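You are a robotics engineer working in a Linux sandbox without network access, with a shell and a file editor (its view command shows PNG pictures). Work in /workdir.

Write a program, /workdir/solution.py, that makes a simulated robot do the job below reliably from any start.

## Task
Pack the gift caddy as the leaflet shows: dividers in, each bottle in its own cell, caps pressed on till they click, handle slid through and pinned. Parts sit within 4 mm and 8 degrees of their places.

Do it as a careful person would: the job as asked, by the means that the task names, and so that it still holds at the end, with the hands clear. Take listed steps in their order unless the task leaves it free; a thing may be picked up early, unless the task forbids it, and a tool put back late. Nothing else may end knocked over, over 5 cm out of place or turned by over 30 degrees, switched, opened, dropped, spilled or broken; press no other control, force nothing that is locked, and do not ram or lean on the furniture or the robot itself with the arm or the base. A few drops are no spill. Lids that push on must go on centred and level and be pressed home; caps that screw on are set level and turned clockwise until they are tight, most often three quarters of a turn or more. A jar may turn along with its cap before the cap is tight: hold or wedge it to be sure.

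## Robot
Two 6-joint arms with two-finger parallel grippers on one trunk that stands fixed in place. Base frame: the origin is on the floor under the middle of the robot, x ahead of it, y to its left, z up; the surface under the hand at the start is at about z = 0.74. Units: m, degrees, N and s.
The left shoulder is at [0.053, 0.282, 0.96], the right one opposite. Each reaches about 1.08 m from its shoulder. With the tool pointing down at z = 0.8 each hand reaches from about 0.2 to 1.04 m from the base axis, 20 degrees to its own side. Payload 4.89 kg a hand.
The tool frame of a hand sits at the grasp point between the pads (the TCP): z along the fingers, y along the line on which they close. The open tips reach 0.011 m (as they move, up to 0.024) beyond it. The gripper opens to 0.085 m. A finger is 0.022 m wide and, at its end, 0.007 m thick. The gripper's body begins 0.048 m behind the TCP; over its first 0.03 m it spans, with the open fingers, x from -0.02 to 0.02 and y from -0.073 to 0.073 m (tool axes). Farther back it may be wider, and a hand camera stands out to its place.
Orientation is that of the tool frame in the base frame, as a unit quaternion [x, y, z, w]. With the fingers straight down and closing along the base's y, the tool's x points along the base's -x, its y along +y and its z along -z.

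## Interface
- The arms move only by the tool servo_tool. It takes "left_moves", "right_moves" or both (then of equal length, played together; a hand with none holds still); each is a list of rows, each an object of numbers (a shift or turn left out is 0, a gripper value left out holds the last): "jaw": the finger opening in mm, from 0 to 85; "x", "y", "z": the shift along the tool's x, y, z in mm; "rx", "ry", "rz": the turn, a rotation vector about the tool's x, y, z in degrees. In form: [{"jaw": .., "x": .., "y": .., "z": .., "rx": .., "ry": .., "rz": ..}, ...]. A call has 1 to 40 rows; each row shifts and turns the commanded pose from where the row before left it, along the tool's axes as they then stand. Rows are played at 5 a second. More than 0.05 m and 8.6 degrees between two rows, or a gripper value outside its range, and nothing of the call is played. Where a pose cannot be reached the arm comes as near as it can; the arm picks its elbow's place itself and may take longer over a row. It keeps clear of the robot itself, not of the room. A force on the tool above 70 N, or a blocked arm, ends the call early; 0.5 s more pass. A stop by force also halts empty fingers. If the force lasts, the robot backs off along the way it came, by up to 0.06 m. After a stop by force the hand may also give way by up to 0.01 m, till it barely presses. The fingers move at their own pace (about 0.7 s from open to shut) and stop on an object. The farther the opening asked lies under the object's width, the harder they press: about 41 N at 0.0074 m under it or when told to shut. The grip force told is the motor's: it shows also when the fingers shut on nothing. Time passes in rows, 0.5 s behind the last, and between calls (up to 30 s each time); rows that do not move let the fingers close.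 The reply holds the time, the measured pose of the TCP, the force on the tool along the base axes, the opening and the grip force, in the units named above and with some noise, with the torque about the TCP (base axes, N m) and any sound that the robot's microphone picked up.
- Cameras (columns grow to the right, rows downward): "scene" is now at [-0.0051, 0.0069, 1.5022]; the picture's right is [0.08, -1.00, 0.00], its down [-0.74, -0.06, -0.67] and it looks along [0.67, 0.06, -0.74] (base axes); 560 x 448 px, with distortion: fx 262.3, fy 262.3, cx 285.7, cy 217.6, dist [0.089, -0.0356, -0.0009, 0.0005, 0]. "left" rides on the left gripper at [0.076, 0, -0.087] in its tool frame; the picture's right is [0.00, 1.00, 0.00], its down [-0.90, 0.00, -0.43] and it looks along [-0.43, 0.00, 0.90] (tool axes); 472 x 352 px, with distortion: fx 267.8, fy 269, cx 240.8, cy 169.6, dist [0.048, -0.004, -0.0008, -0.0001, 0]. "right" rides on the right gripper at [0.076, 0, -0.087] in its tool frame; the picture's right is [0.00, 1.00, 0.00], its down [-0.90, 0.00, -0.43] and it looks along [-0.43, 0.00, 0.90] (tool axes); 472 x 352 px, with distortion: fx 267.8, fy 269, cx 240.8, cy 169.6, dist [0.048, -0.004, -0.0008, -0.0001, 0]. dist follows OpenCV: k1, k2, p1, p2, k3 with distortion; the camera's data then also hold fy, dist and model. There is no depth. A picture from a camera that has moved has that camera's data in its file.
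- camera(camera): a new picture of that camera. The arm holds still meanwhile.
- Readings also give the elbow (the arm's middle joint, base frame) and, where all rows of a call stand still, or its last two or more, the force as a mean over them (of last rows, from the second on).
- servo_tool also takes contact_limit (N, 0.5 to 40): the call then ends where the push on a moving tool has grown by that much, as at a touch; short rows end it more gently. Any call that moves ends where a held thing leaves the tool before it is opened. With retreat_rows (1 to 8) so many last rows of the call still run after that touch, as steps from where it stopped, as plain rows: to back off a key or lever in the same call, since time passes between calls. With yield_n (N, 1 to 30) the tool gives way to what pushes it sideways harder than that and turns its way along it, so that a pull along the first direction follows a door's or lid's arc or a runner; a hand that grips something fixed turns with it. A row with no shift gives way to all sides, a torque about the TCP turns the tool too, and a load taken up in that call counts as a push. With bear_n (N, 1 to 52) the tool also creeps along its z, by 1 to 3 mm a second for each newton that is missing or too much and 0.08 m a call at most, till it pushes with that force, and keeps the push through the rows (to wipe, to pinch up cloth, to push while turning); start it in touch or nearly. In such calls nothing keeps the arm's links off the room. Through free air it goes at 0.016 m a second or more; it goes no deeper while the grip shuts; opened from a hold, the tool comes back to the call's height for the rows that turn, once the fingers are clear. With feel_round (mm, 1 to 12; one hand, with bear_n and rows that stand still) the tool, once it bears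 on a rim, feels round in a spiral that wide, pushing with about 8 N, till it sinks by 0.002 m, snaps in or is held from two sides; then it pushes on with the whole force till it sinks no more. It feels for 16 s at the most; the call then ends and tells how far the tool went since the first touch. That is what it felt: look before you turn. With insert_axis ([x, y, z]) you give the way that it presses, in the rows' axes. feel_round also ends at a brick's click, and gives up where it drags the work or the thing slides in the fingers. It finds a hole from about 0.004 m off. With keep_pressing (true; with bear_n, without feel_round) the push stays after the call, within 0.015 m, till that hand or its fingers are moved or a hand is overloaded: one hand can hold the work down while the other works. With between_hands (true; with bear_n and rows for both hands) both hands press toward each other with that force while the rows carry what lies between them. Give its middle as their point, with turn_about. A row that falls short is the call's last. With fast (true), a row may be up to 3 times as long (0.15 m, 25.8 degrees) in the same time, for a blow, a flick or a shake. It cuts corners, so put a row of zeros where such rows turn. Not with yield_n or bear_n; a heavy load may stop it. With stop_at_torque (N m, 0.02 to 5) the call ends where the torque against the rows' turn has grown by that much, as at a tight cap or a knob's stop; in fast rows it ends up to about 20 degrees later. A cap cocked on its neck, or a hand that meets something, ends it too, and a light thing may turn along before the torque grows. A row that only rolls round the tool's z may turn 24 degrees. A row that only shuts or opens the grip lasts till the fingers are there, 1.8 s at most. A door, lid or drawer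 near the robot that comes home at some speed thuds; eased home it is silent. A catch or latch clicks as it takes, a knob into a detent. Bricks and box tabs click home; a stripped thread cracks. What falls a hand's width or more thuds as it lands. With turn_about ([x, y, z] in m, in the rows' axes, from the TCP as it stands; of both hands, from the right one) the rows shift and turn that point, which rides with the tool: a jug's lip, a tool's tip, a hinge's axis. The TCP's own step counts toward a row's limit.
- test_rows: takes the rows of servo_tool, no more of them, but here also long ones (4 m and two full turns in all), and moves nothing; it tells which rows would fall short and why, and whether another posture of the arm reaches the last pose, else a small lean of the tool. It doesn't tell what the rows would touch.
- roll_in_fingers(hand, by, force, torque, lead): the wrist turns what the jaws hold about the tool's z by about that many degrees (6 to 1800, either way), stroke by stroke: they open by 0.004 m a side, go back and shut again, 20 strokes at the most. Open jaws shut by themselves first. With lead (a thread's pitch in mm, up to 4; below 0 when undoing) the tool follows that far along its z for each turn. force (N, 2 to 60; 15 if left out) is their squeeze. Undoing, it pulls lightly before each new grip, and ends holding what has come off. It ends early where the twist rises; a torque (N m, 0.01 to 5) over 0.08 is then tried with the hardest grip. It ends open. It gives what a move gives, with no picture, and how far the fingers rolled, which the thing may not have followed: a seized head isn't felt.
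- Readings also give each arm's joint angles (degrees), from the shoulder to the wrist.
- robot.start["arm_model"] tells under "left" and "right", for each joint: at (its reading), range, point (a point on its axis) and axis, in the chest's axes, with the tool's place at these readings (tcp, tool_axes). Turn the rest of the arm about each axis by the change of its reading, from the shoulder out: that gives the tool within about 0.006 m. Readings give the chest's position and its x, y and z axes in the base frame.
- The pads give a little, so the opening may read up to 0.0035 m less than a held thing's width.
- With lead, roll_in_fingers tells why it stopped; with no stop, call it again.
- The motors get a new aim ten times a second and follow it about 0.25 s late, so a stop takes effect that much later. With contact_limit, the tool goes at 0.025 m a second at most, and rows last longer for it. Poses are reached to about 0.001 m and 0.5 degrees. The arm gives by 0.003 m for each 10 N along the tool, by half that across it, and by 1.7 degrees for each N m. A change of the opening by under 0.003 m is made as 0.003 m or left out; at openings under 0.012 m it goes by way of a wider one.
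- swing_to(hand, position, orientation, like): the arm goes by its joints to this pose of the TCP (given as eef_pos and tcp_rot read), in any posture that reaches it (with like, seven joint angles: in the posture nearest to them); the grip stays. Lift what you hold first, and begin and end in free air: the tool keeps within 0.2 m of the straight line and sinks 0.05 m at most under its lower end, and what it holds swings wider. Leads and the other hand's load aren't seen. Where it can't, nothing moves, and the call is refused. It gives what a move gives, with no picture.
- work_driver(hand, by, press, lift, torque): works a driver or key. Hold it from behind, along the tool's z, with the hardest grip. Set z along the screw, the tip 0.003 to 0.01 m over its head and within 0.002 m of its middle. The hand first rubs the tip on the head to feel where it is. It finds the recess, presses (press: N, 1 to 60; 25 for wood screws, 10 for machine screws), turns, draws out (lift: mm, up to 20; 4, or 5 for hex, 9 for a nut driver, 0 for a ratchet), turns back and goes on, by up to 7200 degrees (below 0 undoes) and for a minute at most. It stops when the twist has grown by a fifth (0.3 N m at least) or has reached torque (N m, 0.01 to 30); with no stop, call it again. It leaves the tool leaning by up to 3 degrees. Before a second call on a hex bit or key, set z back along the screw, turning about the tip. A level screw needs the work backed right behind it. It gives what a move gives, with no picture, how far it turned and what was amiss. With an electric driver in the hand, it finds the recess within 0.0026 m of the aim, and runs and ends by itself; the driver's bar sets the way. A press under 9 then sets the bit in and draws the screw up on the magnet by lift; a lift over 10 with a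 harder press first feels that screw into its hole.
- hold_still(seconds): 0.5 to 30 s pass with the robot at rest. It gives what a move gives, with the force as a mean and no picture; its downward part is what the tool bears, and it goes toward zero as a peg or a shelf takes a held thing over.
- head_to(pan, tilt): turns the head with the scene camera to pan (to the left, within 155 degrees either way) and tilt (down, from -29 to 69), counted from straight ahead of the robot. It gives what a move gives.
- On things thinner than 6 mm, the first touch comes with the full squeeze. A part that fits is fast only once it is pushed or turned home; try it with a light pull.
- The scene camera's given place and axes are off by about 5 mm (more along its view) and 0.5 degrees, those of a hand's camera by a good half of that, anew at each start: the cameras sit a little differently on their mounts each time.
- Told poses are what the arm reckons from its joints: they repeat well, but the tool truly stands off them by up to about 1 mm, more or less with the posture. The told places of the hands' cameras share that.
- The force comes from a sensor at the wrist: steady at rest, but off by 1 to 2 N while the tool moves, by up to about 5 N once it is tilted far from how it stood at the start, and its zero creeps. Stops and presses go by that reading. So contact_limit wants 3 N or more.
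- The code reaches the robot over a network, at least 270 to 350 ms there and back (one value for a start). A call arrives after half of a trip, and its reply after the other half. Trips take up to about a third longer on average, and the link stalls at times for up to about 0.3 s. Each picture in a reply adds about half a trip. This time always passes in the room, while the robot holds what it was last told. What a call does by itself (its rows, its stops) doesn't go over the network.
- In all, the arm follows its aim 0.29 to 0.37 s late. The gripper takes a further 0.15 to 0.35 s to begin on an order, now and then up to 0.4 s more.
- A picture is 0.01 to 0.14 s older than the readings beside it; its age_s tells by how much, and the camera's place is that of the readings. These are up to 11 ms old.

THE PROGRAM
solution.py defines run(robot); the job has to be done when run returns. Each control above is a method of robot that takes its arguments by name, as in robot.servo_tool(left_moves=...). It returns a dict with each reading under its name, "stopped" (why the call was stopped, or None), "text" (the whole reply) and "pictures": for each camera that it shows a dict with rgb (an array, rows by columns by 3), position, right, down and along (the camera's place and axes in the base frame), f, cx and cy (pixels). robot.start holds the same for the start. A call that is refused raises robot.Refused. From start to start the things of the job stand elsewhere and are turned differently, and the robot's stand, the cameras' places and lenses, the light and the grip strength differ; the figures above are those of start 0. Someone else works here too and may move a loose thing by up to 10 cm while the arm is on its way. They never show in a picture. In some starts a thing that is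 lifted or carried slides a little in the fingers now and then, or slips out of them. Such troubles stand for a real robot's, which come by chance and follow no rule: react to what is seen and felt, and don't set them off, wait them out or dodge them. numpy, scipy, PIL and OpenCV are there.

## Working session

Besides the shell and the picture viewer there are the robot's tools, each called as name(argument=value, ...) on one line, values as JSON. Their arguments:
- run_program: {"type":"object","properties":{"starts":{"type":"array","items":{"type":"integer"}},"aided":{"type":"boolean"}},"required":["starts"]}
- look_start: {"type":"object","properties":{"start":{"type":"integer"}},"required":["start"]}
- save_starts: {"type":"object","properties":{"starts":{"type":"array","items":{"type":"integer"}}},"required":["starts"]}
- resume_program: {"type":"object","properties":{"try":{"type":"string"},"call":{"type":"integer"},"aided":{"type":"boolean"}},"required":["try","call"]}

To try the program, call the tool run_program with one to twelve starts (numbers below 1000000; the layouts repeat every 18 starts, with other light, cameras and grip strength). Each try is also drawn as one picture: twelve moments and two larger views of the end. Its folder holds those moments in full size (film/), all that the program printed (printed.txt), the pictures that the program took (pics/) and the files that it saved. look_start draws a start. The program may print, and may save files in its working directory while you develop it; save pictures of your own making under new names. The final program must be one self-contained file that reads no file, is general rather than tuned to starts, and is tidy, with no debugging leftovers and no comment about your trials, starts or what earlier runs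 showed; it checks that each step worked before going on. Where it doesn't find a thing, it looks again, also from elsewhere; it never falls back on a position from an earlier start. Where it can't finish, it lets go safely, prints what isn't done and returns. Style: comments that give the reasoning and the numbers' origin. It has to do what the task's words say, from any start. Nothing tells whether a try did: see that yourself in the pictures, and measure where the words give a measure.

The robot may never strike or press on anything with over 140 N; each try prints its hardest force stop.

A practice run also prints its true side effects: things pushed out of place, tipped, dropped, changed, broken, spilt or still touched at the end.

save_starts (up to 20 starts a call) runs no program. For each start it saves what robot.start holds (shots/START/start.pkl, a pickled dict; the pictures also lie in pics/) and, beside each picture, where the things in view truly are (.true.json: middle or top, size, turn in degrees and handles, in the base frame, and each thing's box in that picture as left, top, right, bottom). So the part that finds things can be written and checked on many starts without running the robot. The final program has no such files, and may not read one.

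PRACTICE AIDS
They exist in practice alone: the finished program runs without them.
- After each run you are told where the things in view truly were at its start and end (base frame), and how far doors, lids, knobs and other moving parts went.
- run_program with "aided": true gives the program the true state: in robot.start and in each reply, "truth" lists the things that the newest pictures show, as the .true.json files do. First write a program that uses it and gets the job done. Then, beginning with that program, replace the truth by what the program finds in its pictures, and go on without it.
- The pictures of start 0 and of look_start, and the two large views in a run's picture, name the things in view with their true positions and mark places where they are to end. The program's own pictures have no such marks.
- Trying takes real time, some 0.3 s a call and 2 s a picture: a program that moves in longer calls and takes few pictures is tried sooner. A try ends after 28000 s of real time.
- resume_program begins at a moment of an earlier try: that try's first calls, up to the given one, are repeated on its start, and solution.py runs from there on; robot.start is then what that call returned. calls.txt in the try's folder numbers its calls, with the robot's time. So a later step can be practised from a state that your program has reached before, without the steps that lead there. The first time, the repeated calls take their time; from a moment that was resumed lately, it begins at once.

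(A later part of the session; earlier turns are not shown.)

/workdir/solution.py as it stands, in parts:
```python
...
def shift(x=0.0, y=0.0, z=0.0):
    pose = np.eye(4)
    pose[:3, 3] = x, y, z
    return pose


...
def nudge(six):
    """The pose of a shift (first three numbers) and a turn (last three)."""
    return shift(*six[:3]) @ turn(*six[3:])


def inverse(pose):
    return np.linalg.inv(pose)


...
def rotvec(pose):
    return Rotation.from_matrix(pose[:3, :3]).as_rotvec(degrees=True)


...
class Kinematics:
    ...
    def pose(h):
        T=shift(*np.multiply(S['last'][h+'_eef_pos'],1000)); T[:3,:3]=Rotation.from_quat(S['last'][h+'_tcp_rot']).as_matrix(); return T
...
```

run_program(starts=[0,1,3,5,7,11], aided=true)

```text
start 0: the program ran to its end; ended at 63 s after 43 calls; force stops 0; side effects: none; picture: runs/006_start0/film.png
truly, at the start (base frame, m): gift caddy middle [0.805, 0.104, 0.825], turned 179.0 degrees; long divider middle [0.625, 0.433, 0.771], turned -91.0 degrees; short divider middle [0.59, 0.433, 0.771], turned -91.0 degrees; short divider middle [0.555, 0.434, 0.771], turned -91.0 degrees; purple soy miniature middle [0.541, -0.069, 0.802], turned 170.0 degrees; red chilli oil miniature middle [0.619, -0.166, 0.802], turned -137.0 degrees; yellow sesame oil miniature middle [0.731, 0.012, 0.802], turned 165.0 degrees; blue vinegar miniature middle [0.628, -0.237, 0.802], turned -30.0 degrees; green pepper oil miniature middle [0.804, 0.227, 0.802], turned -35.0 degrees; white rice wine miniature middle [0.821, -0.098, 0.802], turned -56.0 degrees; caddy handle middle [0.76, 0.488, 0.748], turned 148.0 degrees; handle pin middle [0.776, 0.348, 0.749], turned -5.0 degrees; gift cap middle [0.729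, -0.101, 0.75], turned 22.0 degrees; gift cap middle [0.622, 0.162, 0.75], turned -115.0 degrees; gift cap middle [0.6, 0.071, 0.75], turned -154.0 degrees; gift cap middle [0.651, -0.002, 0.75], turned -7.0 degrees
truly, at the end (base frame, m): gift caddy middle [0.805, 0.104, 0.825], turned 179.0 degrees; long divider middle [0.625, 0.433, 0.771], turned -91.0 degrees; short divider middle [0.59, 0.433, 0.771], turned -91.0 degrees; short divider middle [0.555, 0.434, 0.771], turned -91.0 degrees; purple soy miniature middle [0.541, -0.069, 0.802], turned 170.0 degrees; red chilli oil miniature middle [0.619, -0.166, 0.802], turned -137.0 degrees; yellow sesame oil miniature middle [0.731, 0.012, 0.802], turned 165.0 degrees; blue vinegar miniature middle [0.628, -0.237, 0.802], turned -30.0 degrees; green pepper oil miniature middle [0.804, 0.227, 0.802], turned -35.0 degrees; white rice wine miniature middle [0.821, -0.098, 0.802], turned -56.0 degrees; caddy handle middle [0.76, 0.488, 0.748], turned 148.0 degrees; handle pin middle [0.776, 0.348, 0.749], turned -5.0 degrees; gift cap middle [0.729, -0.101, 0.75], turned 22.0 degrees; gift cap middle [0.622, 0.162, 0.75], turned -115.0 degrees; gift cap middle [0.6, 0.071, 0.75], turned -154.0 degrees; gift cap middle [0.651, -0.002, 0.75], turned -7.0 degrees
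no reach gift caddy
right [1.1 0.9 0.3] [-0.    0.   -0.11] None
[0.9 0.8 0.2] [-0.    0.   -0.11]
[0.9 0.8 0.2] [-0.    0.   -0.11]
[0.9 0.8 0.2] [-0.    0.   -0.11]
[0.9 0.8 0.2] [-0.    0.   -0.11]
[0.9 0.8 0.2] [-0.    0.   -0.11]

start 1: the program ran to its end; ended at 55 s after 37 calls; force stops 0; side effects: none; picture: runs/006_start1/film.png
truly, at the start (base frame, m): gift caddy middle [0.879, -0.045, 0.825], turned 167.0 degrees; long divider middle [0.7, 0.488, 0.771], turned -85.0 degrees; short divider middle [0.665, 0.485, 0.771], turned -85.0 degrees; short divider middle [0.63, 0.482, 0.771], turned -85.0 degrees; purple soy miniature middle [0.907, 0.133, 0.802], turned -71.0 degrees; red chilli oil miniature middle [0.896, -0.259, 0.802], turned 67.0 degrees; yellow sesame oil miniature middle [0.617, -0.119, 0.802], turned -125.0 degrees; blue vinegar miniature middle [0.659, 0.12, 0.802], turned -28.0 degrees; green pepper oil miniature middle [1.032, -0.142, 0.802], turned -118.0 degrees; white rice wine miniature middle [0.871, 0.207, 0.802], turned 48.0 degrees; caddy handle middle [0.915, 0.562, 0.748], turned 115.0 degrees; handle pin middle [0.55, 0.497, 0.749], turned 154.0 degrees; gift cap middle [0.699, 0.229, 0.75], turned -154.0 degrees; gift cap middle [0.734, -0.154, 0.75], turned 95.0 degrees; gift cap middle [0.718, 0.014, 0.75], turned -97.0 degrees; gift cap middle [0.76, -0.293, 0.75], turned 32.0 degrees
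truly, at the end (base frame, m): gift caddy middle [0.879, -0.045, 0.825], turned 167.0 degrees; long divider middle [0.7, 0.488, 0.771], turned -85.0 degrees; short divider middle [0.665, 0.485, 0.771], turned -85.0 degrees; short divider middle [0.63, 0.482, 0.771], turned -85.0 degrees; purple soy miniature middle [0.907, 0.133, 0.802], turned -71.0 degrees; red chilli oil miniature middle [0.896, -0.259, 0.802], turned 67.0 degrees; yellow sesame oil miniature middle [0.617, -0.119, 0.802], turned -125.0 degrees; blue vinegar miniature middle [0.659, 0.12, 0.802], turned -28.0 degrees; green pepper oil miniature middle [1.032, -0.142, 0.802], turned -118.0 degrees; white rice wine miniature middle [0.871, 0.207, 0.802], turned 48.0 degrees; caddy handle middle [0.915, 0.562, 0.748], turned 115.0 degrees; handle pin middle [0.55, 0.497, 0.749], turned 154.0 degrees; gift cap middle [0.699, 0.229, 0.75], turned -154.0 degrees; gift cap middle [0.734, -0.154, 0.75], turned 95.0 degrees; gift cap middle [0.718, 0.014, 0.75], turned -97.0 degrees; gift cap middle [0.614, 0.035, 0.75], turned -167.0 degrees
no reach gift caddy
right [1.4 0.1 0.2] [-0.   -0.11 -0.23] None
no reach white rice wine miniature
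no reach gift cap
[1.2 0.  0.1] [-0.   -0.11 -0.23]
[1.2 0.  0.1] [-0.   -0.11 -0.23]
[1.2 0.  0.1] [-0.   -0.11 -0.23]
[1.2 0.  0.1] [-0.   -0.11 -0.23]
[1.2 0.  0.1] [-0.   -0.11 -0.23]

start 3: the program ran to its end; ended at 65 s after 43 calls; force stops 0; side effects: none; picture: runs/006_start3/film.png
truly, at the start (base frame, m): gift caddy middle [0.747, 0.221, 0.825], turned -101.0 degrees; long divider middle [0.644, 0.481, 0.771], turned -78.0 degrees; short divider middle [0.61, 0.473, 0.771], turned -78.0 degrees; short divider middle [0.575, 0.466, 0.771], turned -78.0 degrees; purple soy miniature middle [0.617, 0.18, 0.802], turned 108.0 degrees; red chilli oil miniature middle [0.716, -0.115, 0.802], turned -83.0 degrees; yellow sesame oil miniature middle [0.914, -0.117, 0.802], turned -38.0 degrees; blue vinegar miniature middle [0.644, 0.05, 0.802], turned -172.0 degrees; green pepper oil miniature middle [0.598, -0.129, 0.802], turned 124.0 degrees; white rice wine miniature middle [0.542, 0.065, 0.802], turned -82.0 degrees; caddy handle middle [0.748, 0.516, 0.748], turned -103.0 degrees; handle pin middle [0.621, 0.29, 0.749], turned -94.0 degrees; gift cap middle [0.672, -0.187, 0.75], turned 140.0 degrees; gift cap middle [0.721, -0.199, 0.75], turned 61.0 degrees; gift cap middle [0.667, -0.242, 0.75], turned -19.0 degrees; gift cap middle [0.78, -0.02, 0.75], turned -129.0 degrees
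truly, at the end (base frame, m): gift caddy middle [0.747, 0.221, 0.825], turned -101.0 degrees; long divider middle [0.644, 0.481, 0.771], turned -78.0 degrees; short divider middle [0.61, 0.473, 0.771], turned -78.0 degrees; short divider middle [0.575, 0.466, 0.771], turned -78.0 degrees; purple soy miniature middle [0.617, 0.18, 0.802], turned 108.0 degrees; red chilli oil miniature middle [0.716, -0.115, 0.802], turned -83.0 degrees; yellow sesame oil miniature middle [0.914, -0.117, 0.802], turned -38.0 degrees; blue vinegar miniature middle [0.644, 0.05, 0.802], turned -172.0 degrees; green pepper oil miniature middle [0.598, -0.129, 0.802], turned 124.0 degrees; white rice wine miniature middle [0.542, 0.065, 0.802], turned -82.0 degrees; caddy handle middle [0.748, 0.516, 0.748], turned -103.0 degrees; handle pin middle [0.621, 0.29, 0.749], turned -94.0 degrees; gift cap middle [0.672, -0.187, 0.75], turned 140.0 degrees; gift cap middle [0.721, -0.199, 0.75], turned 61.0 degrees; gift cap middle [0.667, -0.242, 0.75], turned -19.0 degrees; gift cap middle [0.78, -0.02, 0.75], turned -129.0 degrees
left [0.4 1.1 0.4] [ 0.34 -0.42  0.06] None
left [ 0.   0.7 -1. ] [ 0.1  -0.13  0.02] None
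no reach gift caddy
[ 0.2 -0.1  0.1] [ 0.23  0.   -0.23]
[ 0.2 -0.1  0.1] [ 0.23  0.   -0.23]
[ 0.2 -0.1  0.1] [ 0.23  0.   -0.23]
[ 1.4 -0.4  0.2] [ 0.23  0.   -0.23]
[ 1.4 -0.4  0.1] [ 0.23  0.   -0.23]

start 5: the program ran to its end; ended at 71 s after 43 calls; force stops 0; side effects: none; picture: runs/006_start5/film.png
truly, at the start (base frame, m): gift caddy middle [0.55, 0.187, 0.825], turned -160.0 degrees; long divider middle [0.568, 0.438, 0.771], turned -106.0 degrees; short divider middle [0.534, 0.448, 0.771], turned -106.0 degrees; short divider middle [0.501, 0.457, 0.771], turned -106.0 degrees; purple soy miniature middle [0.741, -0.128, 0.802], turned -129.0 degrees; red chilli oil miniature middle [0.508, -0.097, 0.802], turned -71.0 degrees; yellow sesame oil miniature middle [0.816, 0.197, 0.802], turned 105.0 degrees; blue vinegar miniature middle [0.563, -0.287, 0.802], turned -156.0 degrees; green pepper oil miniature middle [0.751, 0.027, 0.802], turned -149.0 degrees; white rice wine miniature middle [0.734, 0.208, 0.802], turned 180.0 degrees; caddy handle middle [0.726, 0.418, 0.748], turned -60.0 degrees; handle pin middle [0.446, 0.499, 0.749], turned -22.0 degrees; gift cap middle [0.478, 0.302, 0.75], turned 100.0 degrees; gift cap middle [0.589, 0.065, 0.75], turned 147.0 degrees; gift cap middle [0.499, -0.024, 0.75], turned -59.0 degrees; gift cap middle [0.75, -0.206, 0.75], turned -89.0 degrees
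truly, at the end (base frame, m): gift caddy middle [0.55, 0.187, 0.825], turned -160.0 degrees; long divider middle [0.568, 0.438, 0.771], turned -106.0 degrees; short divider middle [0.534, 0.448, 0.771], turned -106.0 degrees; short divider middle [0.501, 0.457, 0.771], turned -106.0 degrees; purple soy miniature middle [0.741, -0.128, 0.802], turned -129.0 degrees; red chilli oil miniature middle [0.508, -0.097, 0.802], turned -71.0 degrees; yellow sesame oil miniature middle [0.816, 0.197, 0.802], turned 105.0 degrees; blue vinegar miniature middle [0.563, -0.287, 0.802], turned -156.0 degrees; green pepper oil miniature middle [0.751, 0.027, 0.802], turned -149.0 degrees; white rice wine miniature middle [0.734, 0.208, 0.802], turned 180.0 degrees; caddy handle middle [0.726, 0.418, 0.748], turned -60.0 degrees; handle pin middle [0.446, 0.499, 0.749], turned -22.0 degrees; gift cap middle [0.478, 0.302, 0.75], turned 100.0 degrees; gift cap middle [0.589, 0.065, 0.75], turned 147.0 degrees; gift cap middle [0.499, -0.024, 0.75], turned -59.0 degrees; gift cap middle [0.75, -0.206, 0.75], turned -89.0 degrees
right [1.6 0.6 0.6] [-0.04  0.23 -0.17] None
no reach white rice wine miniature
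right [ 2.1 -0.6 -0.3] [-0.23  0.34  0.  ] None
[ 1.9 -0.7 -0.3] [-0.23  0.23  0.  ]
[ 1.9 -0.7 -0.3] [-0.23  0.23  0.  ]
[ 1.9 -0.7 -0.3] [-0.23  0.23  0.  ]
[ 1.9 -0.7 -0.3] [-0.23  0.23  0.  ]
[ 1.9 -0.7 -0.3] [-0.23  0.23  0.  ]

start 7: the program ran to its end; ended at 62 s after 43 calls; force stops 0; side effects: none; picture: runs/006_start7/film.png
truly, at the start (base frame, m): gift caddy middle [0.881, -0.169, 0.825], turned -11.0 degrees; long divider middle [0.657, 0.335, 0.771], turned -109.0 degrees; short divider middle [0.624, 0.347, 0.771], turned -109.0 degrees; short divider middle [0.591, 0.358, 0.771], turned -109.0 degrees; purple soy miniature middle [0.896, 0.053, 0.802], turned 22.0 degrees; red chilli oil miniature middle [0.825, -0.328, 0.802], turned 110.0 degrees; yellow sesame oil miniature middle [0.605, 0.106, 0.802], turned 171.0 degrees; blue vinegar miniature middle [0.555, -0.16, 0.802], turned 119.0 degrees; green pepper oil miniature middle [0.89, -0.058, 0.802], turned -150.0 degrees; white rice wine miniature middle [0.732, -0.225, 0.802], turned -63.0 degrees; caddy handle middle [0.788, 0.438, 0.748], turned -108.0 degrees; handle pin middle [0.903, 0.452, 0.749], turned 1.0 degrees; gift cap middle [0.603, 0.004, 0.75], turned 158.0 degrees; gift cap middle [0.763, 0.021, 0.75], turned 88.0 degrees; gift cap middle [0.62, 0.177, 0.75], turned -178.0 degrees; gift cap middle [0.716, 0.037, 0.75], turned 129.0 degrees
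truly, at the end (base frame, m): gift caddy middle [0.881, -0.169, 0.825], turned -11.0 degrees; long divider middle [0.657, 0.335, 0.771], turned -109.0 degrees; short divider middle [0.624, 0.347, 0.771], turned -109.0 degrees; short divider middle [0.591, 0.358, 0.771], turned -109.0 degrees; purple soy miniature middle [0.896, 0.053, 0.802], turned 22.0 degrees; red chilli oil miniature middle [0.825, -0.328, 0.802], turned 110.0 degrees; yellow sesame oil miniature middle [0.605, 0.106, 0.802], turned 171.0 degrees; blue vinegar miniature middle [0.555, -0.16, 0.802], turned 119.0 degrees; green pepper oil miniature middle [0.89, -0.058, 0.802], turned -150.0 degrees; white rice wine miniature middle [0.732, -0.225, 0.802], turned -63.0 degrees; caddy handle middle [0.788, 0.438, 0.748], turned -108.0 degrees; handle pin middle [0.903, 0.452, 0.749], turned 1.0 degrees; gift cap middle [0.603, 0.004, 0.75], turned 158.0 degrees; gift cap middle [0.763, 0.021, 0.75], turned 88.0 degrees; gift cap middle [0.62, 0.177, 0.75], turned -178.0 degrees; gift cap middle [0.716, 0.037, 0.75], turned 129.0 degrees
right [ 0.2  0.7 -1. ] [-0.14  0.09 -0.13] None
right [ 1.2 -0.7 -0.1] [-0.11  0.11 -0.23] None
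[ 0.6 -0.2 -0.2] [-0.11  0.11 -0.11]
[ 1.7 -0.2 -0.4] [-0.11  0.11 -0.11]
[ 1.7 -0.2 -0.4] [-0.11  0.11 -0.11]
[ 1.7 -0.2 -0.4] [-0.11  0.11 -0.11]
[ 1.7 -0.2 -0.4] [-0.11  0.11 -0.11]

start 11: the program ran to its end; ended at 61 s after 41 calls; force stops 0; side effects: none; picture: runs/006_start11/film.png
truly, at the start (base frame, m): gift caddy middle [0.83, 0.193, 0.825], turned -91.0 degrees; long divider middle [0.668, 0.309, 0.771], turned -124.0 degrees; short divider middle [0.639, 0.328, 0.771], turned -124.0 degrees; short divider middle [0.61, 0.348, 0.771], turned -124.0 degrees; purple soy miniature middle [0.641, -0.064, 0.802], turned 164.0 degrees; red chilli oil miniature middle [0.722, -0.219, 0.802], turned 135.0 degrees; yellow sesame oil miniature middle [0.71, 0.169, 0.802], turned 22.0 degrees; blue vinegar miniature middle [0.911, -0.174, 0.802], turned -172.0 degrees; green pepper oil miniature middle [0.638, 0.113, 0.802], turned 170.0 degrees; white rice wine miniature middle [0.712, -0.142, 0.802], turned 174.0 degrees; caddy handle middle [0.852, 0.471, 0.748], turned 84.0 degrees; handle pin middle [0.697, 0.012, 0.749], turned -58.0 degrees; gift cap middle [0.534, -0.074, 0.75], turned 3.0 degrees; gift cap middle [0.505, 0.087, 0.75], turned -68.0 degrees; gift cap middle [0.828, -0.211, 0.75], turned -51.0 degrees; gift cap middle [0.636, -0.208, 0.75], turned 52.0 degrees
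truly, at the end (base frame, m): gift caddy middle [0.83, 0.193, 0.825], turned -91.0 degrees; long divider middle [0.668, 0.309, 0.771], turned -124.0 degrees; short divider middle [0.639, 0.328, 0.771], turned -124.0 degrees; short divider middle [0.61, 0.348, 0.771], turned -124.0 degrees; purple soy miniature middle [0.641, -0.064, 0.802], turned 164.0 degrees; red chilli oil miniature middle [0.722, -0.219, 0.802], turned 135.0 degrees; yellow sesame oil miniature middle [0.71, 0.169, 0.802], turned 22.0 degrees; blue vinegar miniature middle [0.911, -0.174, 0.802], turned -172.0 degrees; green pepper oil miniature middle [0.638, 0.113, 0.802], turned 170.0 degrees; white rice wine miniature middle [0.712, -0.142, 0.802], turned 174.0 degrees; caddy handle middle [0.852, 0.471, 0.748], turned 84.0 degrees; handle pin middle [0.697, 0.012, 0.749], turned -58.0 degrees; gift cap middle [0.534, -0.074, 0.75], turned 3.0 degrees; gift cap middle [0.505, 0.087, 0.75], turned -68.0 degrees; gift cap middle [0.828, -0.211, 0.75], turned -51.0 degrees; gift cap middle [0.636, -0.208, 0.75], turned 52.0 degrees
no reach gift caddy
unreachable right [ 911. -174. 1000.]
[ 0.7  0.2 -0.7] [-0.23  0.11 -0.11]
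[ 0.7  0.2 -0.7] [-0.23  0.11 -0.11]
[ 1.8  0.3 -0.9] [-0.23  0.11 -0.11]
[ 1.7  0.3 -0.7] [-0.23  0.11 -0.11]
[ 1.7  0.3 -0.8] [-0.23  0.11 -0.11]
```

```bash
ls /workdir/runs
```

```text
002_start1
003_start2
004_start2
005_start2
006_start0
006_start1
006_start11
006_start3
006_start5
006_start7
```

```bash
cd /workdir
cat > src/30_camera.py <<'E'

# ---------------------------------------------------------------------------
# Pictures
# ---------------------------------------------------------------------------

class View:
    """One picture with its camera's place, corrected by `mount`."""

    def __init__(self, picture, mount=np.eye(4)):
        self.rgb = picture["rgb"]
        self.told = shift(*np.multiply(picture["position"], 1000.0))
        axes = np.transpose([picture["right"], picture["down"], picture["along"]])
        self.told[:3, :3] = Rotation.from_matrix(axes).as_matrix()
        self.pose = self.told @ mount
        self.matrix = np.array([[picture["f"], 0.0, picture["cx"]],
                                [0.0, picture.get("fy", picture["f"]), picture["cy"]],
                                [0.0, 0.0, 1.0]])
        self.dist = np.array(picture.get("dist", np.zeros(5)), float)

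    @property
    def eye(self):
        return self.pose[:3, 3]

    def project(self, points):
        """Pixels of base-frame points; those out of the lens's field go far outside."""
        local = (np.asarray(points, float) - self.eye) @ self.pose[:3, :3]
        depth = np.maximum(local[..., 2], 1.0)
        x, y = local[..., 0] / depth, local[..., 1] / depth
        k1, k2, p1, p2, k3 = self.dist
        r2 = np.minimum(x * x + y * y, 2.0)
        gain = 1.0 + r2 * (k1 + r2 * (k2 + r2 * k3))
        u = x * gain + 2 * p1 * x * y + p2 * (r2 + 2 * x * x)
        v = y * gain + 2 * p2 * x * y + p1 * (r2 + 2 * y * y)
        pixels = np.stack([u, v], -1) * self.matrix[[0, 1], [0, 1]] + self.matrix[:2, 2]
        return np.where(local[..., 2:] > 1.0, np.clip(pixels, -2e3, 2e3), -2e3)

    def rays(self, pixels):
        """Directions of these pixels in the camera's own axes."""
        flat = cv2.undistortPoints(np.reshape(pixels, (-1, 1, 2)).astype(float), self.matrix, self.dist)
        return np.c_[flat.reshape(-1, 2), np.ones(len(flat))]


def calibrate(views):
    """How a hand camera sits off its told place, from pictures of the still room.

    Two rays to one spot of the room must meet.  With the hand turned and leant
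    differently between the pictures only the true mounting makes them all do so.
    """
    sift = cv2.SIFT_create(contrastThreshold=0.01, enable_precise_upscale=True)
    features = []
    for view in views:
        keys, looks = sift.detectAndCompute(cv2.cvtColor(view.rgb, cv2.COLOR_RGB2GRAY), None)
        features.append((view.rays([key.pt for key in keys]), looks))
    pairs = []
    for i, j in itertools.combinations(range(len(views)), 2):
        for best, second in cv2.BFMatcher().knnMatch(features[i][1], features[j][1], k=2):
            a, b = features[i][0][best.queryIdx], features[j][0][best.trainIdx]
            # What stays at its pixel is a part of the hand itself.
            if best.distance < 0.75 * second.distance and np.linalg.norm(a - b) > 0.02:
                pairs.append(np.r_[i, j, a, b])
    pairs = np.array(pairs)
    told = np.array([view.told for view in views])

    def misses(six, pairs):
        poses = told @ nudge(six)
        first, second = poses[pairs[:, 0].astype(int)], poses[pairs[:, 1].astype(int)]
        a = np.einsum("nij,nj->ni", first[:, :3, :3], pairs[:, 2:5])
        b = np.einsum("nij,nj->ni", second[:, :3, :3], pairs[:, 5:8])
        base = second[:, :3, 3] - first[:, :3, 3]
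        scale = np.sqrt((np.cross(base, a) ** 2 + np.cross(base, b) ** 2).sum(1))
        return views[0].matrix[0, 0] * (np.cross(a, b) * base).sum(1) / scale

    six = np.zeros(6)
    pairs = pairs[np.abs(misses(six, pairs)) < 10.0]
    for pixels in (2.0, 0.6, 0.3):
        # The weak pull to zero stands for the told 3 mm and 0.3 degrees.
        six = least_squares(lambda s: np.r_[misses(s, pairs), s[:3] / 20.0, s[3:] / 2.0],
                            six, loss="cauchy", f_scale=pixels).x
    return nudge(six), int((np.abs(misses(six, pairs)) < 0.6).sum())

E
cat > dev/lib.py <<'E'
import glob,pickle,sys,time
src=''.join(open(f).read() for f in sorted(glob.glob('/workdir/src/*.py')))
open('/workdir/dev/_all.py','w').write(src)
sys.path.insert(0,'/workdir/dev')
from _all import *
from PIL import Image, ImageDraw
np.set_printoptions(suppress=True,linewidth=200,precision=2)
def tcp_of(r,h):
    T=shift(*np.multiply(r[h+'_eef_pos'],1000)); T[:3,:3]=Rotation.from_quat(r[h+'_tcp_rot']).as_matrix(); return T
def six(T): return np.r_[T[:3,3],rotvec(T)]
def tile(ims,out,cols):
    ims=[Image.fromarray(i) if isinstance(i,np.ndarray) else i for i in ims]
    rows=[ims[i:i+cols] for i in range(0,len(ims),cols)]
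    W=Image.new('RGB',(max(sum(i.width+3 for i in r) for r in rows),sum(max(i.height for i in r)+3 for r in rows)))
    y=0
    for r in rows:
        x=0
        for i in r: W.paste(i,(x,y)); x+=i.width+3
        y+=max(i.height for i in r)+3
    W.save(out)
E
cat > dev/cal2.py <<'E'
from lib import *
out={}; ims=[]
for s in (0,1,3,5,7,11):
    log=pickle.load(open(f'runs/006_start{s}/log.pkl','rb'))
    for h in ('left','right'):
        L=[r for t,c,r in log if c==h and t in('start','survey')]
        vs=[View(r['pictures'][h]) for r in L]
        t0=time.time(); M,n=calibrate(vs); t1=time.time()-t0
        ms=[inverse(tcp_of(r,h))@v.told for r,v in zip(L,vs)]
        told=ms[0]@nudge(np.mean([six(inverse(ms[0])@m) for m in ms],0))
        print(s,h,n,round(t1,1),'err',six(M),'true mount',(told@M)[:3,3],'told',told[:3,3],'sd',np.std([six(inverse(ms[0])@m) for m in ms],0))
        out[s,h]=(M,told)
        # pads in the tool frame, on the plane of their near face x=+11
        v=View(L[2]['pictures'][h]); v.pose=told@M
        ys,zs=np.meshgrid(np.r_[np.arange(-56,-36,.2),np.arange(36,56,.2)],np.arange(-5,17,.2))
        uv=v.project(np.stack([0*ys+11,ys,zs],-1)).astype(np.float32)
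        im=np.median([cv2.remap(q.rgb,uv[...,0],uv[...,1],cv2.INTER_CUBIC) for q in vs],0).astype(np.uint8)
        im[:,[67,132]]=(255,0,0); im[80,::3]=(255,0,0); ims.append(cv2.resize(im,None,fx=2,fy=2,interpolation=cv2.INTER_NEAREST))
tile(ims,'pics/a.png',4)
pickle.dump(out,open('dev/cal006.pkl','wb'))
E
python3 dev/cal2.py
```

```text
0 left 518 0.7 err [ 1.57  0.72  1.94  0.09 -0.19 -0.05] true mount [ 75.57   1.09 -86.53] told [ 77.06  -0.47 -87.98] sd [0.16 0.28 0.22 0.05 0.03 0.02]
0 right 111 0.6 err [-0.26  0.87 -1.37  0.11 -0.03  0.04] true mount [ 75.81   0.03 -87.84] told [ 76.     0.29 -86.23] sd [0.37 0.15 0.19 0.06 0.05 0.08]
1 left 313 0.9 err [-0.09 -2.19  2.57 -0.46  0.22  0.42] true mount [ 77.99  -0.44 -84.85] told [ 77.12  -0.36 -88.1 ] sd [0.19 0.2  0.11 0.06 0.05 0.05]
1 right 162 0.7 err [-1.64  0.9  -5.02  0.02 -0.02  0.31] true mount [ 77.38  -1.47 -91.21] told [ 76.03   0.17 -86.3 ] sd [0.2  0.24 0.23 0.09 0.03 0.11]
3 left 930 1.1 err [ 3.13  2.57 -0.07  0.21 -0.2  -0.15] true mount [ 74.7    2.64 -89.28] told [ 76.99  -0.49 -88.12] sd [0.28 0.15 0.13 0.07 0.06 0.05]
3 right 113 0.7 err [ 0.95 -0.26 -3.22 -0.17 -0.2  -0.1 ] true mount [ 77.61   1.17 -89.1 ] told [ 75.99   0.22 -86.3 ] sd [0.2  0.25 0.21 0.08 0.06 0.07]
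5 left 465 0.8 err [ 0.45  1.59  3.87 -0.29  0.11  0.34] true mount [ 73.77   0.22 -85.29] told [ 76.88  -0.22 -88.1 ] sd [0.32 0.28 0.23 0.1  0.06 0.07]
5 right 132 0.7 err [-1.35  0.   -2.29 -0.35  0.15 -0.04] true mount [ 76.96  -1.1  -88.58] told [ 75.97   0.24 -86.51] sd [0.38 0.21 0.12 0.04 0.07 0.06]
7 left 633 0.9 err [ 2.51  2.6   2.14  0.32 -0.08 -0.25] true mount [ 73.8   2.  -87.2] told [ 77.07  -0.5  -88.01] sd [0.16 0.2  0.26 0.04 0.11 0.06]
7 right 169 0.8 err [ 0.84  0.82  1.42 -0.04 -0.02 -0.17] true mount [ 74.61   1.16 -85.49] told [ 75.96   0.32 -86.42] sd [0.18 0.11 0.33 0.07 0.1  0.06]
11 left 450 0.7 err [2.76 1.49 8.61 0.08 0.16 0.01] true mount [ 72.15   2.31 -81.14] told [ 77.21  -0.46 -88.27] sd [0.11 0.3  0.24 0.04 0.08 0.04]
11 right 185 1.0 err [-3.71 -1.52  5.45  0.19  0.55 -0.19] true mount [ 74.98  -3.49 -80.73] told [ 75.95   0.22 -86.31] sd [0.16 0.23 0.14 0.06 0.08 0.08]
```

View /workdir/pics/a.png

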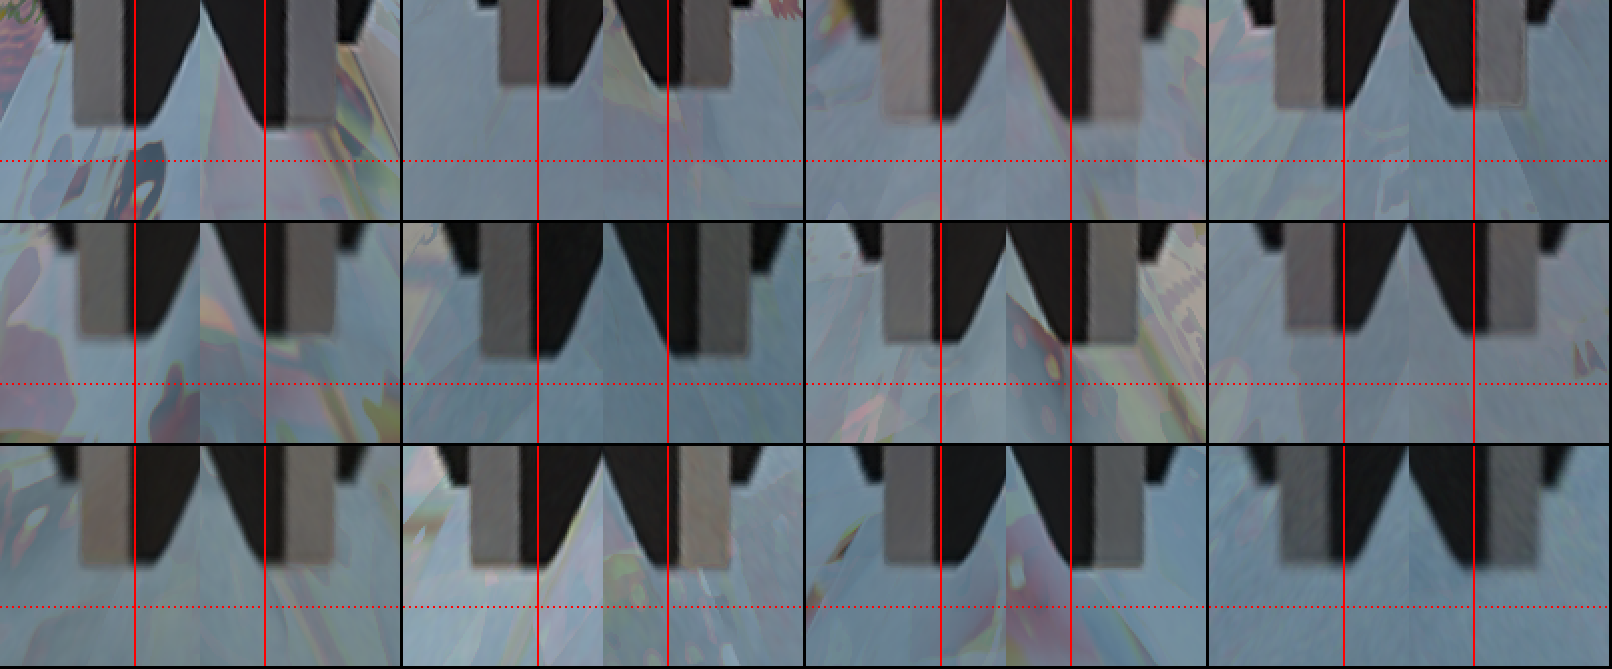

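```bash
cd /workdir; cat > dev/col1.py <<'E'
from lib import *
g=np.stack(np.meshgrid(np.arange(500,900,8.),np.arange(-300,500,8.),[740.]),-1).reshape(-1,3)
def tab(v):
    uv=v.project(g); h,w=v.rgb.shape[:2]; ok=(uv[:,0]>0)&(uv[:,0]<w-1)&(uv[:,1]>0)&(uv[:,1]<h-1)
    c=v.rgb[uv[ok,1].astype(int),uv[ok,0].astype(int)].astype(float); c=c[(c[:,2]>c[:,0]*1.08)&(c.sum(1)>150)]
    return np.median(c,0),c
for s in (0,1,3,5,7,11):
    log=pickle.load(open(f'runs/006_start{s}/log.pkl','rb'))
    for h in ('scene','left','right'):
        T=np.array([tab(View(r['pictures'][h]))[0] for t,c,r in log if c==h])
        c=tab(View(log[0][2]['pictures'][h]))[1]; q=np.log(c[:,2]/c[:,0])
        print(s,h,'G',T[:,1].astype(int),'logB/R',np.percentile(np.log(T[:,2]/T[:,0]),[0,50,100]),'logG2/RB',np.percentile(np.log(T[:,1]**2/T[:,0]/T[:,2])/2,[0,50,100]),'in pic',np.percentile(q,[5,50,95]))
log=pickle.load(open('runs/006_start0/log.pkl','rb'))
tile([r['pictures'][c]['rgb'][::-1,::-1] for t,c,r in log if c!='scene' and t!='start'][:20],'pics/a.png',4)
E
python3 dev/col1.py
```

```text
0 scene G [135 137] logB/R [0.11 0.11 0.12] logG2/RB [0.01 0.01 0.01] in pic [0.08 0.11 0.21]
0 left G [143 149 162 137 148 142 143 136 147 148 142 131] logB/R [0.27 0.29 0.31] logG2/RB [0.02 0.02 0.03] in pic [0.22 0.3  0.38]
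0 right G [127 122 128 135 131 124 135 124 133 125 118] logB/R [0.22 0.24 0.25] logG2/RB [0.01 0.02 0.02] in pic [0.19 0.24 0.33]
1 scene G [128 133] logB/R [0.22 0.23 0.23] logG2/RB [0.02 0.02 0.02] in pic [0.19 0.23 0.3 ]
1 left G [136 141 138 137 142 135 126 128 141 162 145] logB/R [0.19 0.22 0.23] logG2/RB [0.   0.01 0.01] in pic [0.19 0.23 0.28]
1 right G [122 136 117 130 124 128 124 120 126] logB/R [0.26 0.28 0.28] logG2/RB [0.02 0.02 0.03] in pic [0.24 0.28 0.33]
3 scene G [124 127] logB/R [0.26 0.26 0.26] logG2/RB [0.02 0.02 0.02] in pic [0.18 0.26 0.36]
3 left G [119 131 125 122 126 118 135 132 125 125 120 125] logB/R [0.31 0.32 0.34] logG2/RB [0.04 0.04 0.05] in pic [0.24 0.32 0.42]
3 right G [106 112 119 127 115 107 124 114 112 106 119] logB/R [0.33 0.34 0.36] logG2/RB [0.05 0.05 0.06] in pic [0.26 0.34 0.43]
5 scene G [138 143] logB/R [0.29 0.29 0.29] logG2/RB [0.03 0.03 0.03] in pic [0.23 0.29 0.36]
5 left G [148 126 139 143 150 140 137 129 138 152 158 139] logB/R [0.19 0.22 0.24] logG2/RB [0.03 0.03 0.04] in pic [0.18 0.21 0.28]
5 right G [122 127 131 119 126 132 117 123 134 128 133] logB/R [0.22 0.23 0.23] logG2/RB [0.01 0.02 0.02] in pic [0.17 0.22 0.3 ]
7 scene G [140 147] logB/R [0.22 0.23 0.23] logG2/RB [0.03 0.03 0.03] in pic [0.17 0.23 0.32]
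7 left G [138 132 134 133 150 124 134 119 138 138 151] logB/R [0.21 0.23 0.24] logG2/RB [0.04 0.04 0.05] in pic [0.19 0.23 0.3 ]
7 right G [133 153 138 156 180 143 155 127 143 155 145 145] logB/R [0.25 0.26 0.28] logG2/RB [0.03 0.03 0.04] in pic [0.23 0.27 0.32]
11 scene G [139 141] logB/R [0.32 0.32 0.32] logG2/RB [0.03 0.03 0.03] in pic [0.21 0.32 0.4 ]
11 left G [132 129 138 135 124 116 129 134 111 132 125 138] logB/R [0.34 0.36 0.39] logG2/RB [0.04 0.05 0.06] in pic [0.21 0.36 0.44]
11 right G [127 125 125 130 115 119 122 117 124 120] logB/R [0.35 0.35 0.37] logG2/RB [0.04 0.05 0.05] in pic [0.29 0.35 0.43]
```

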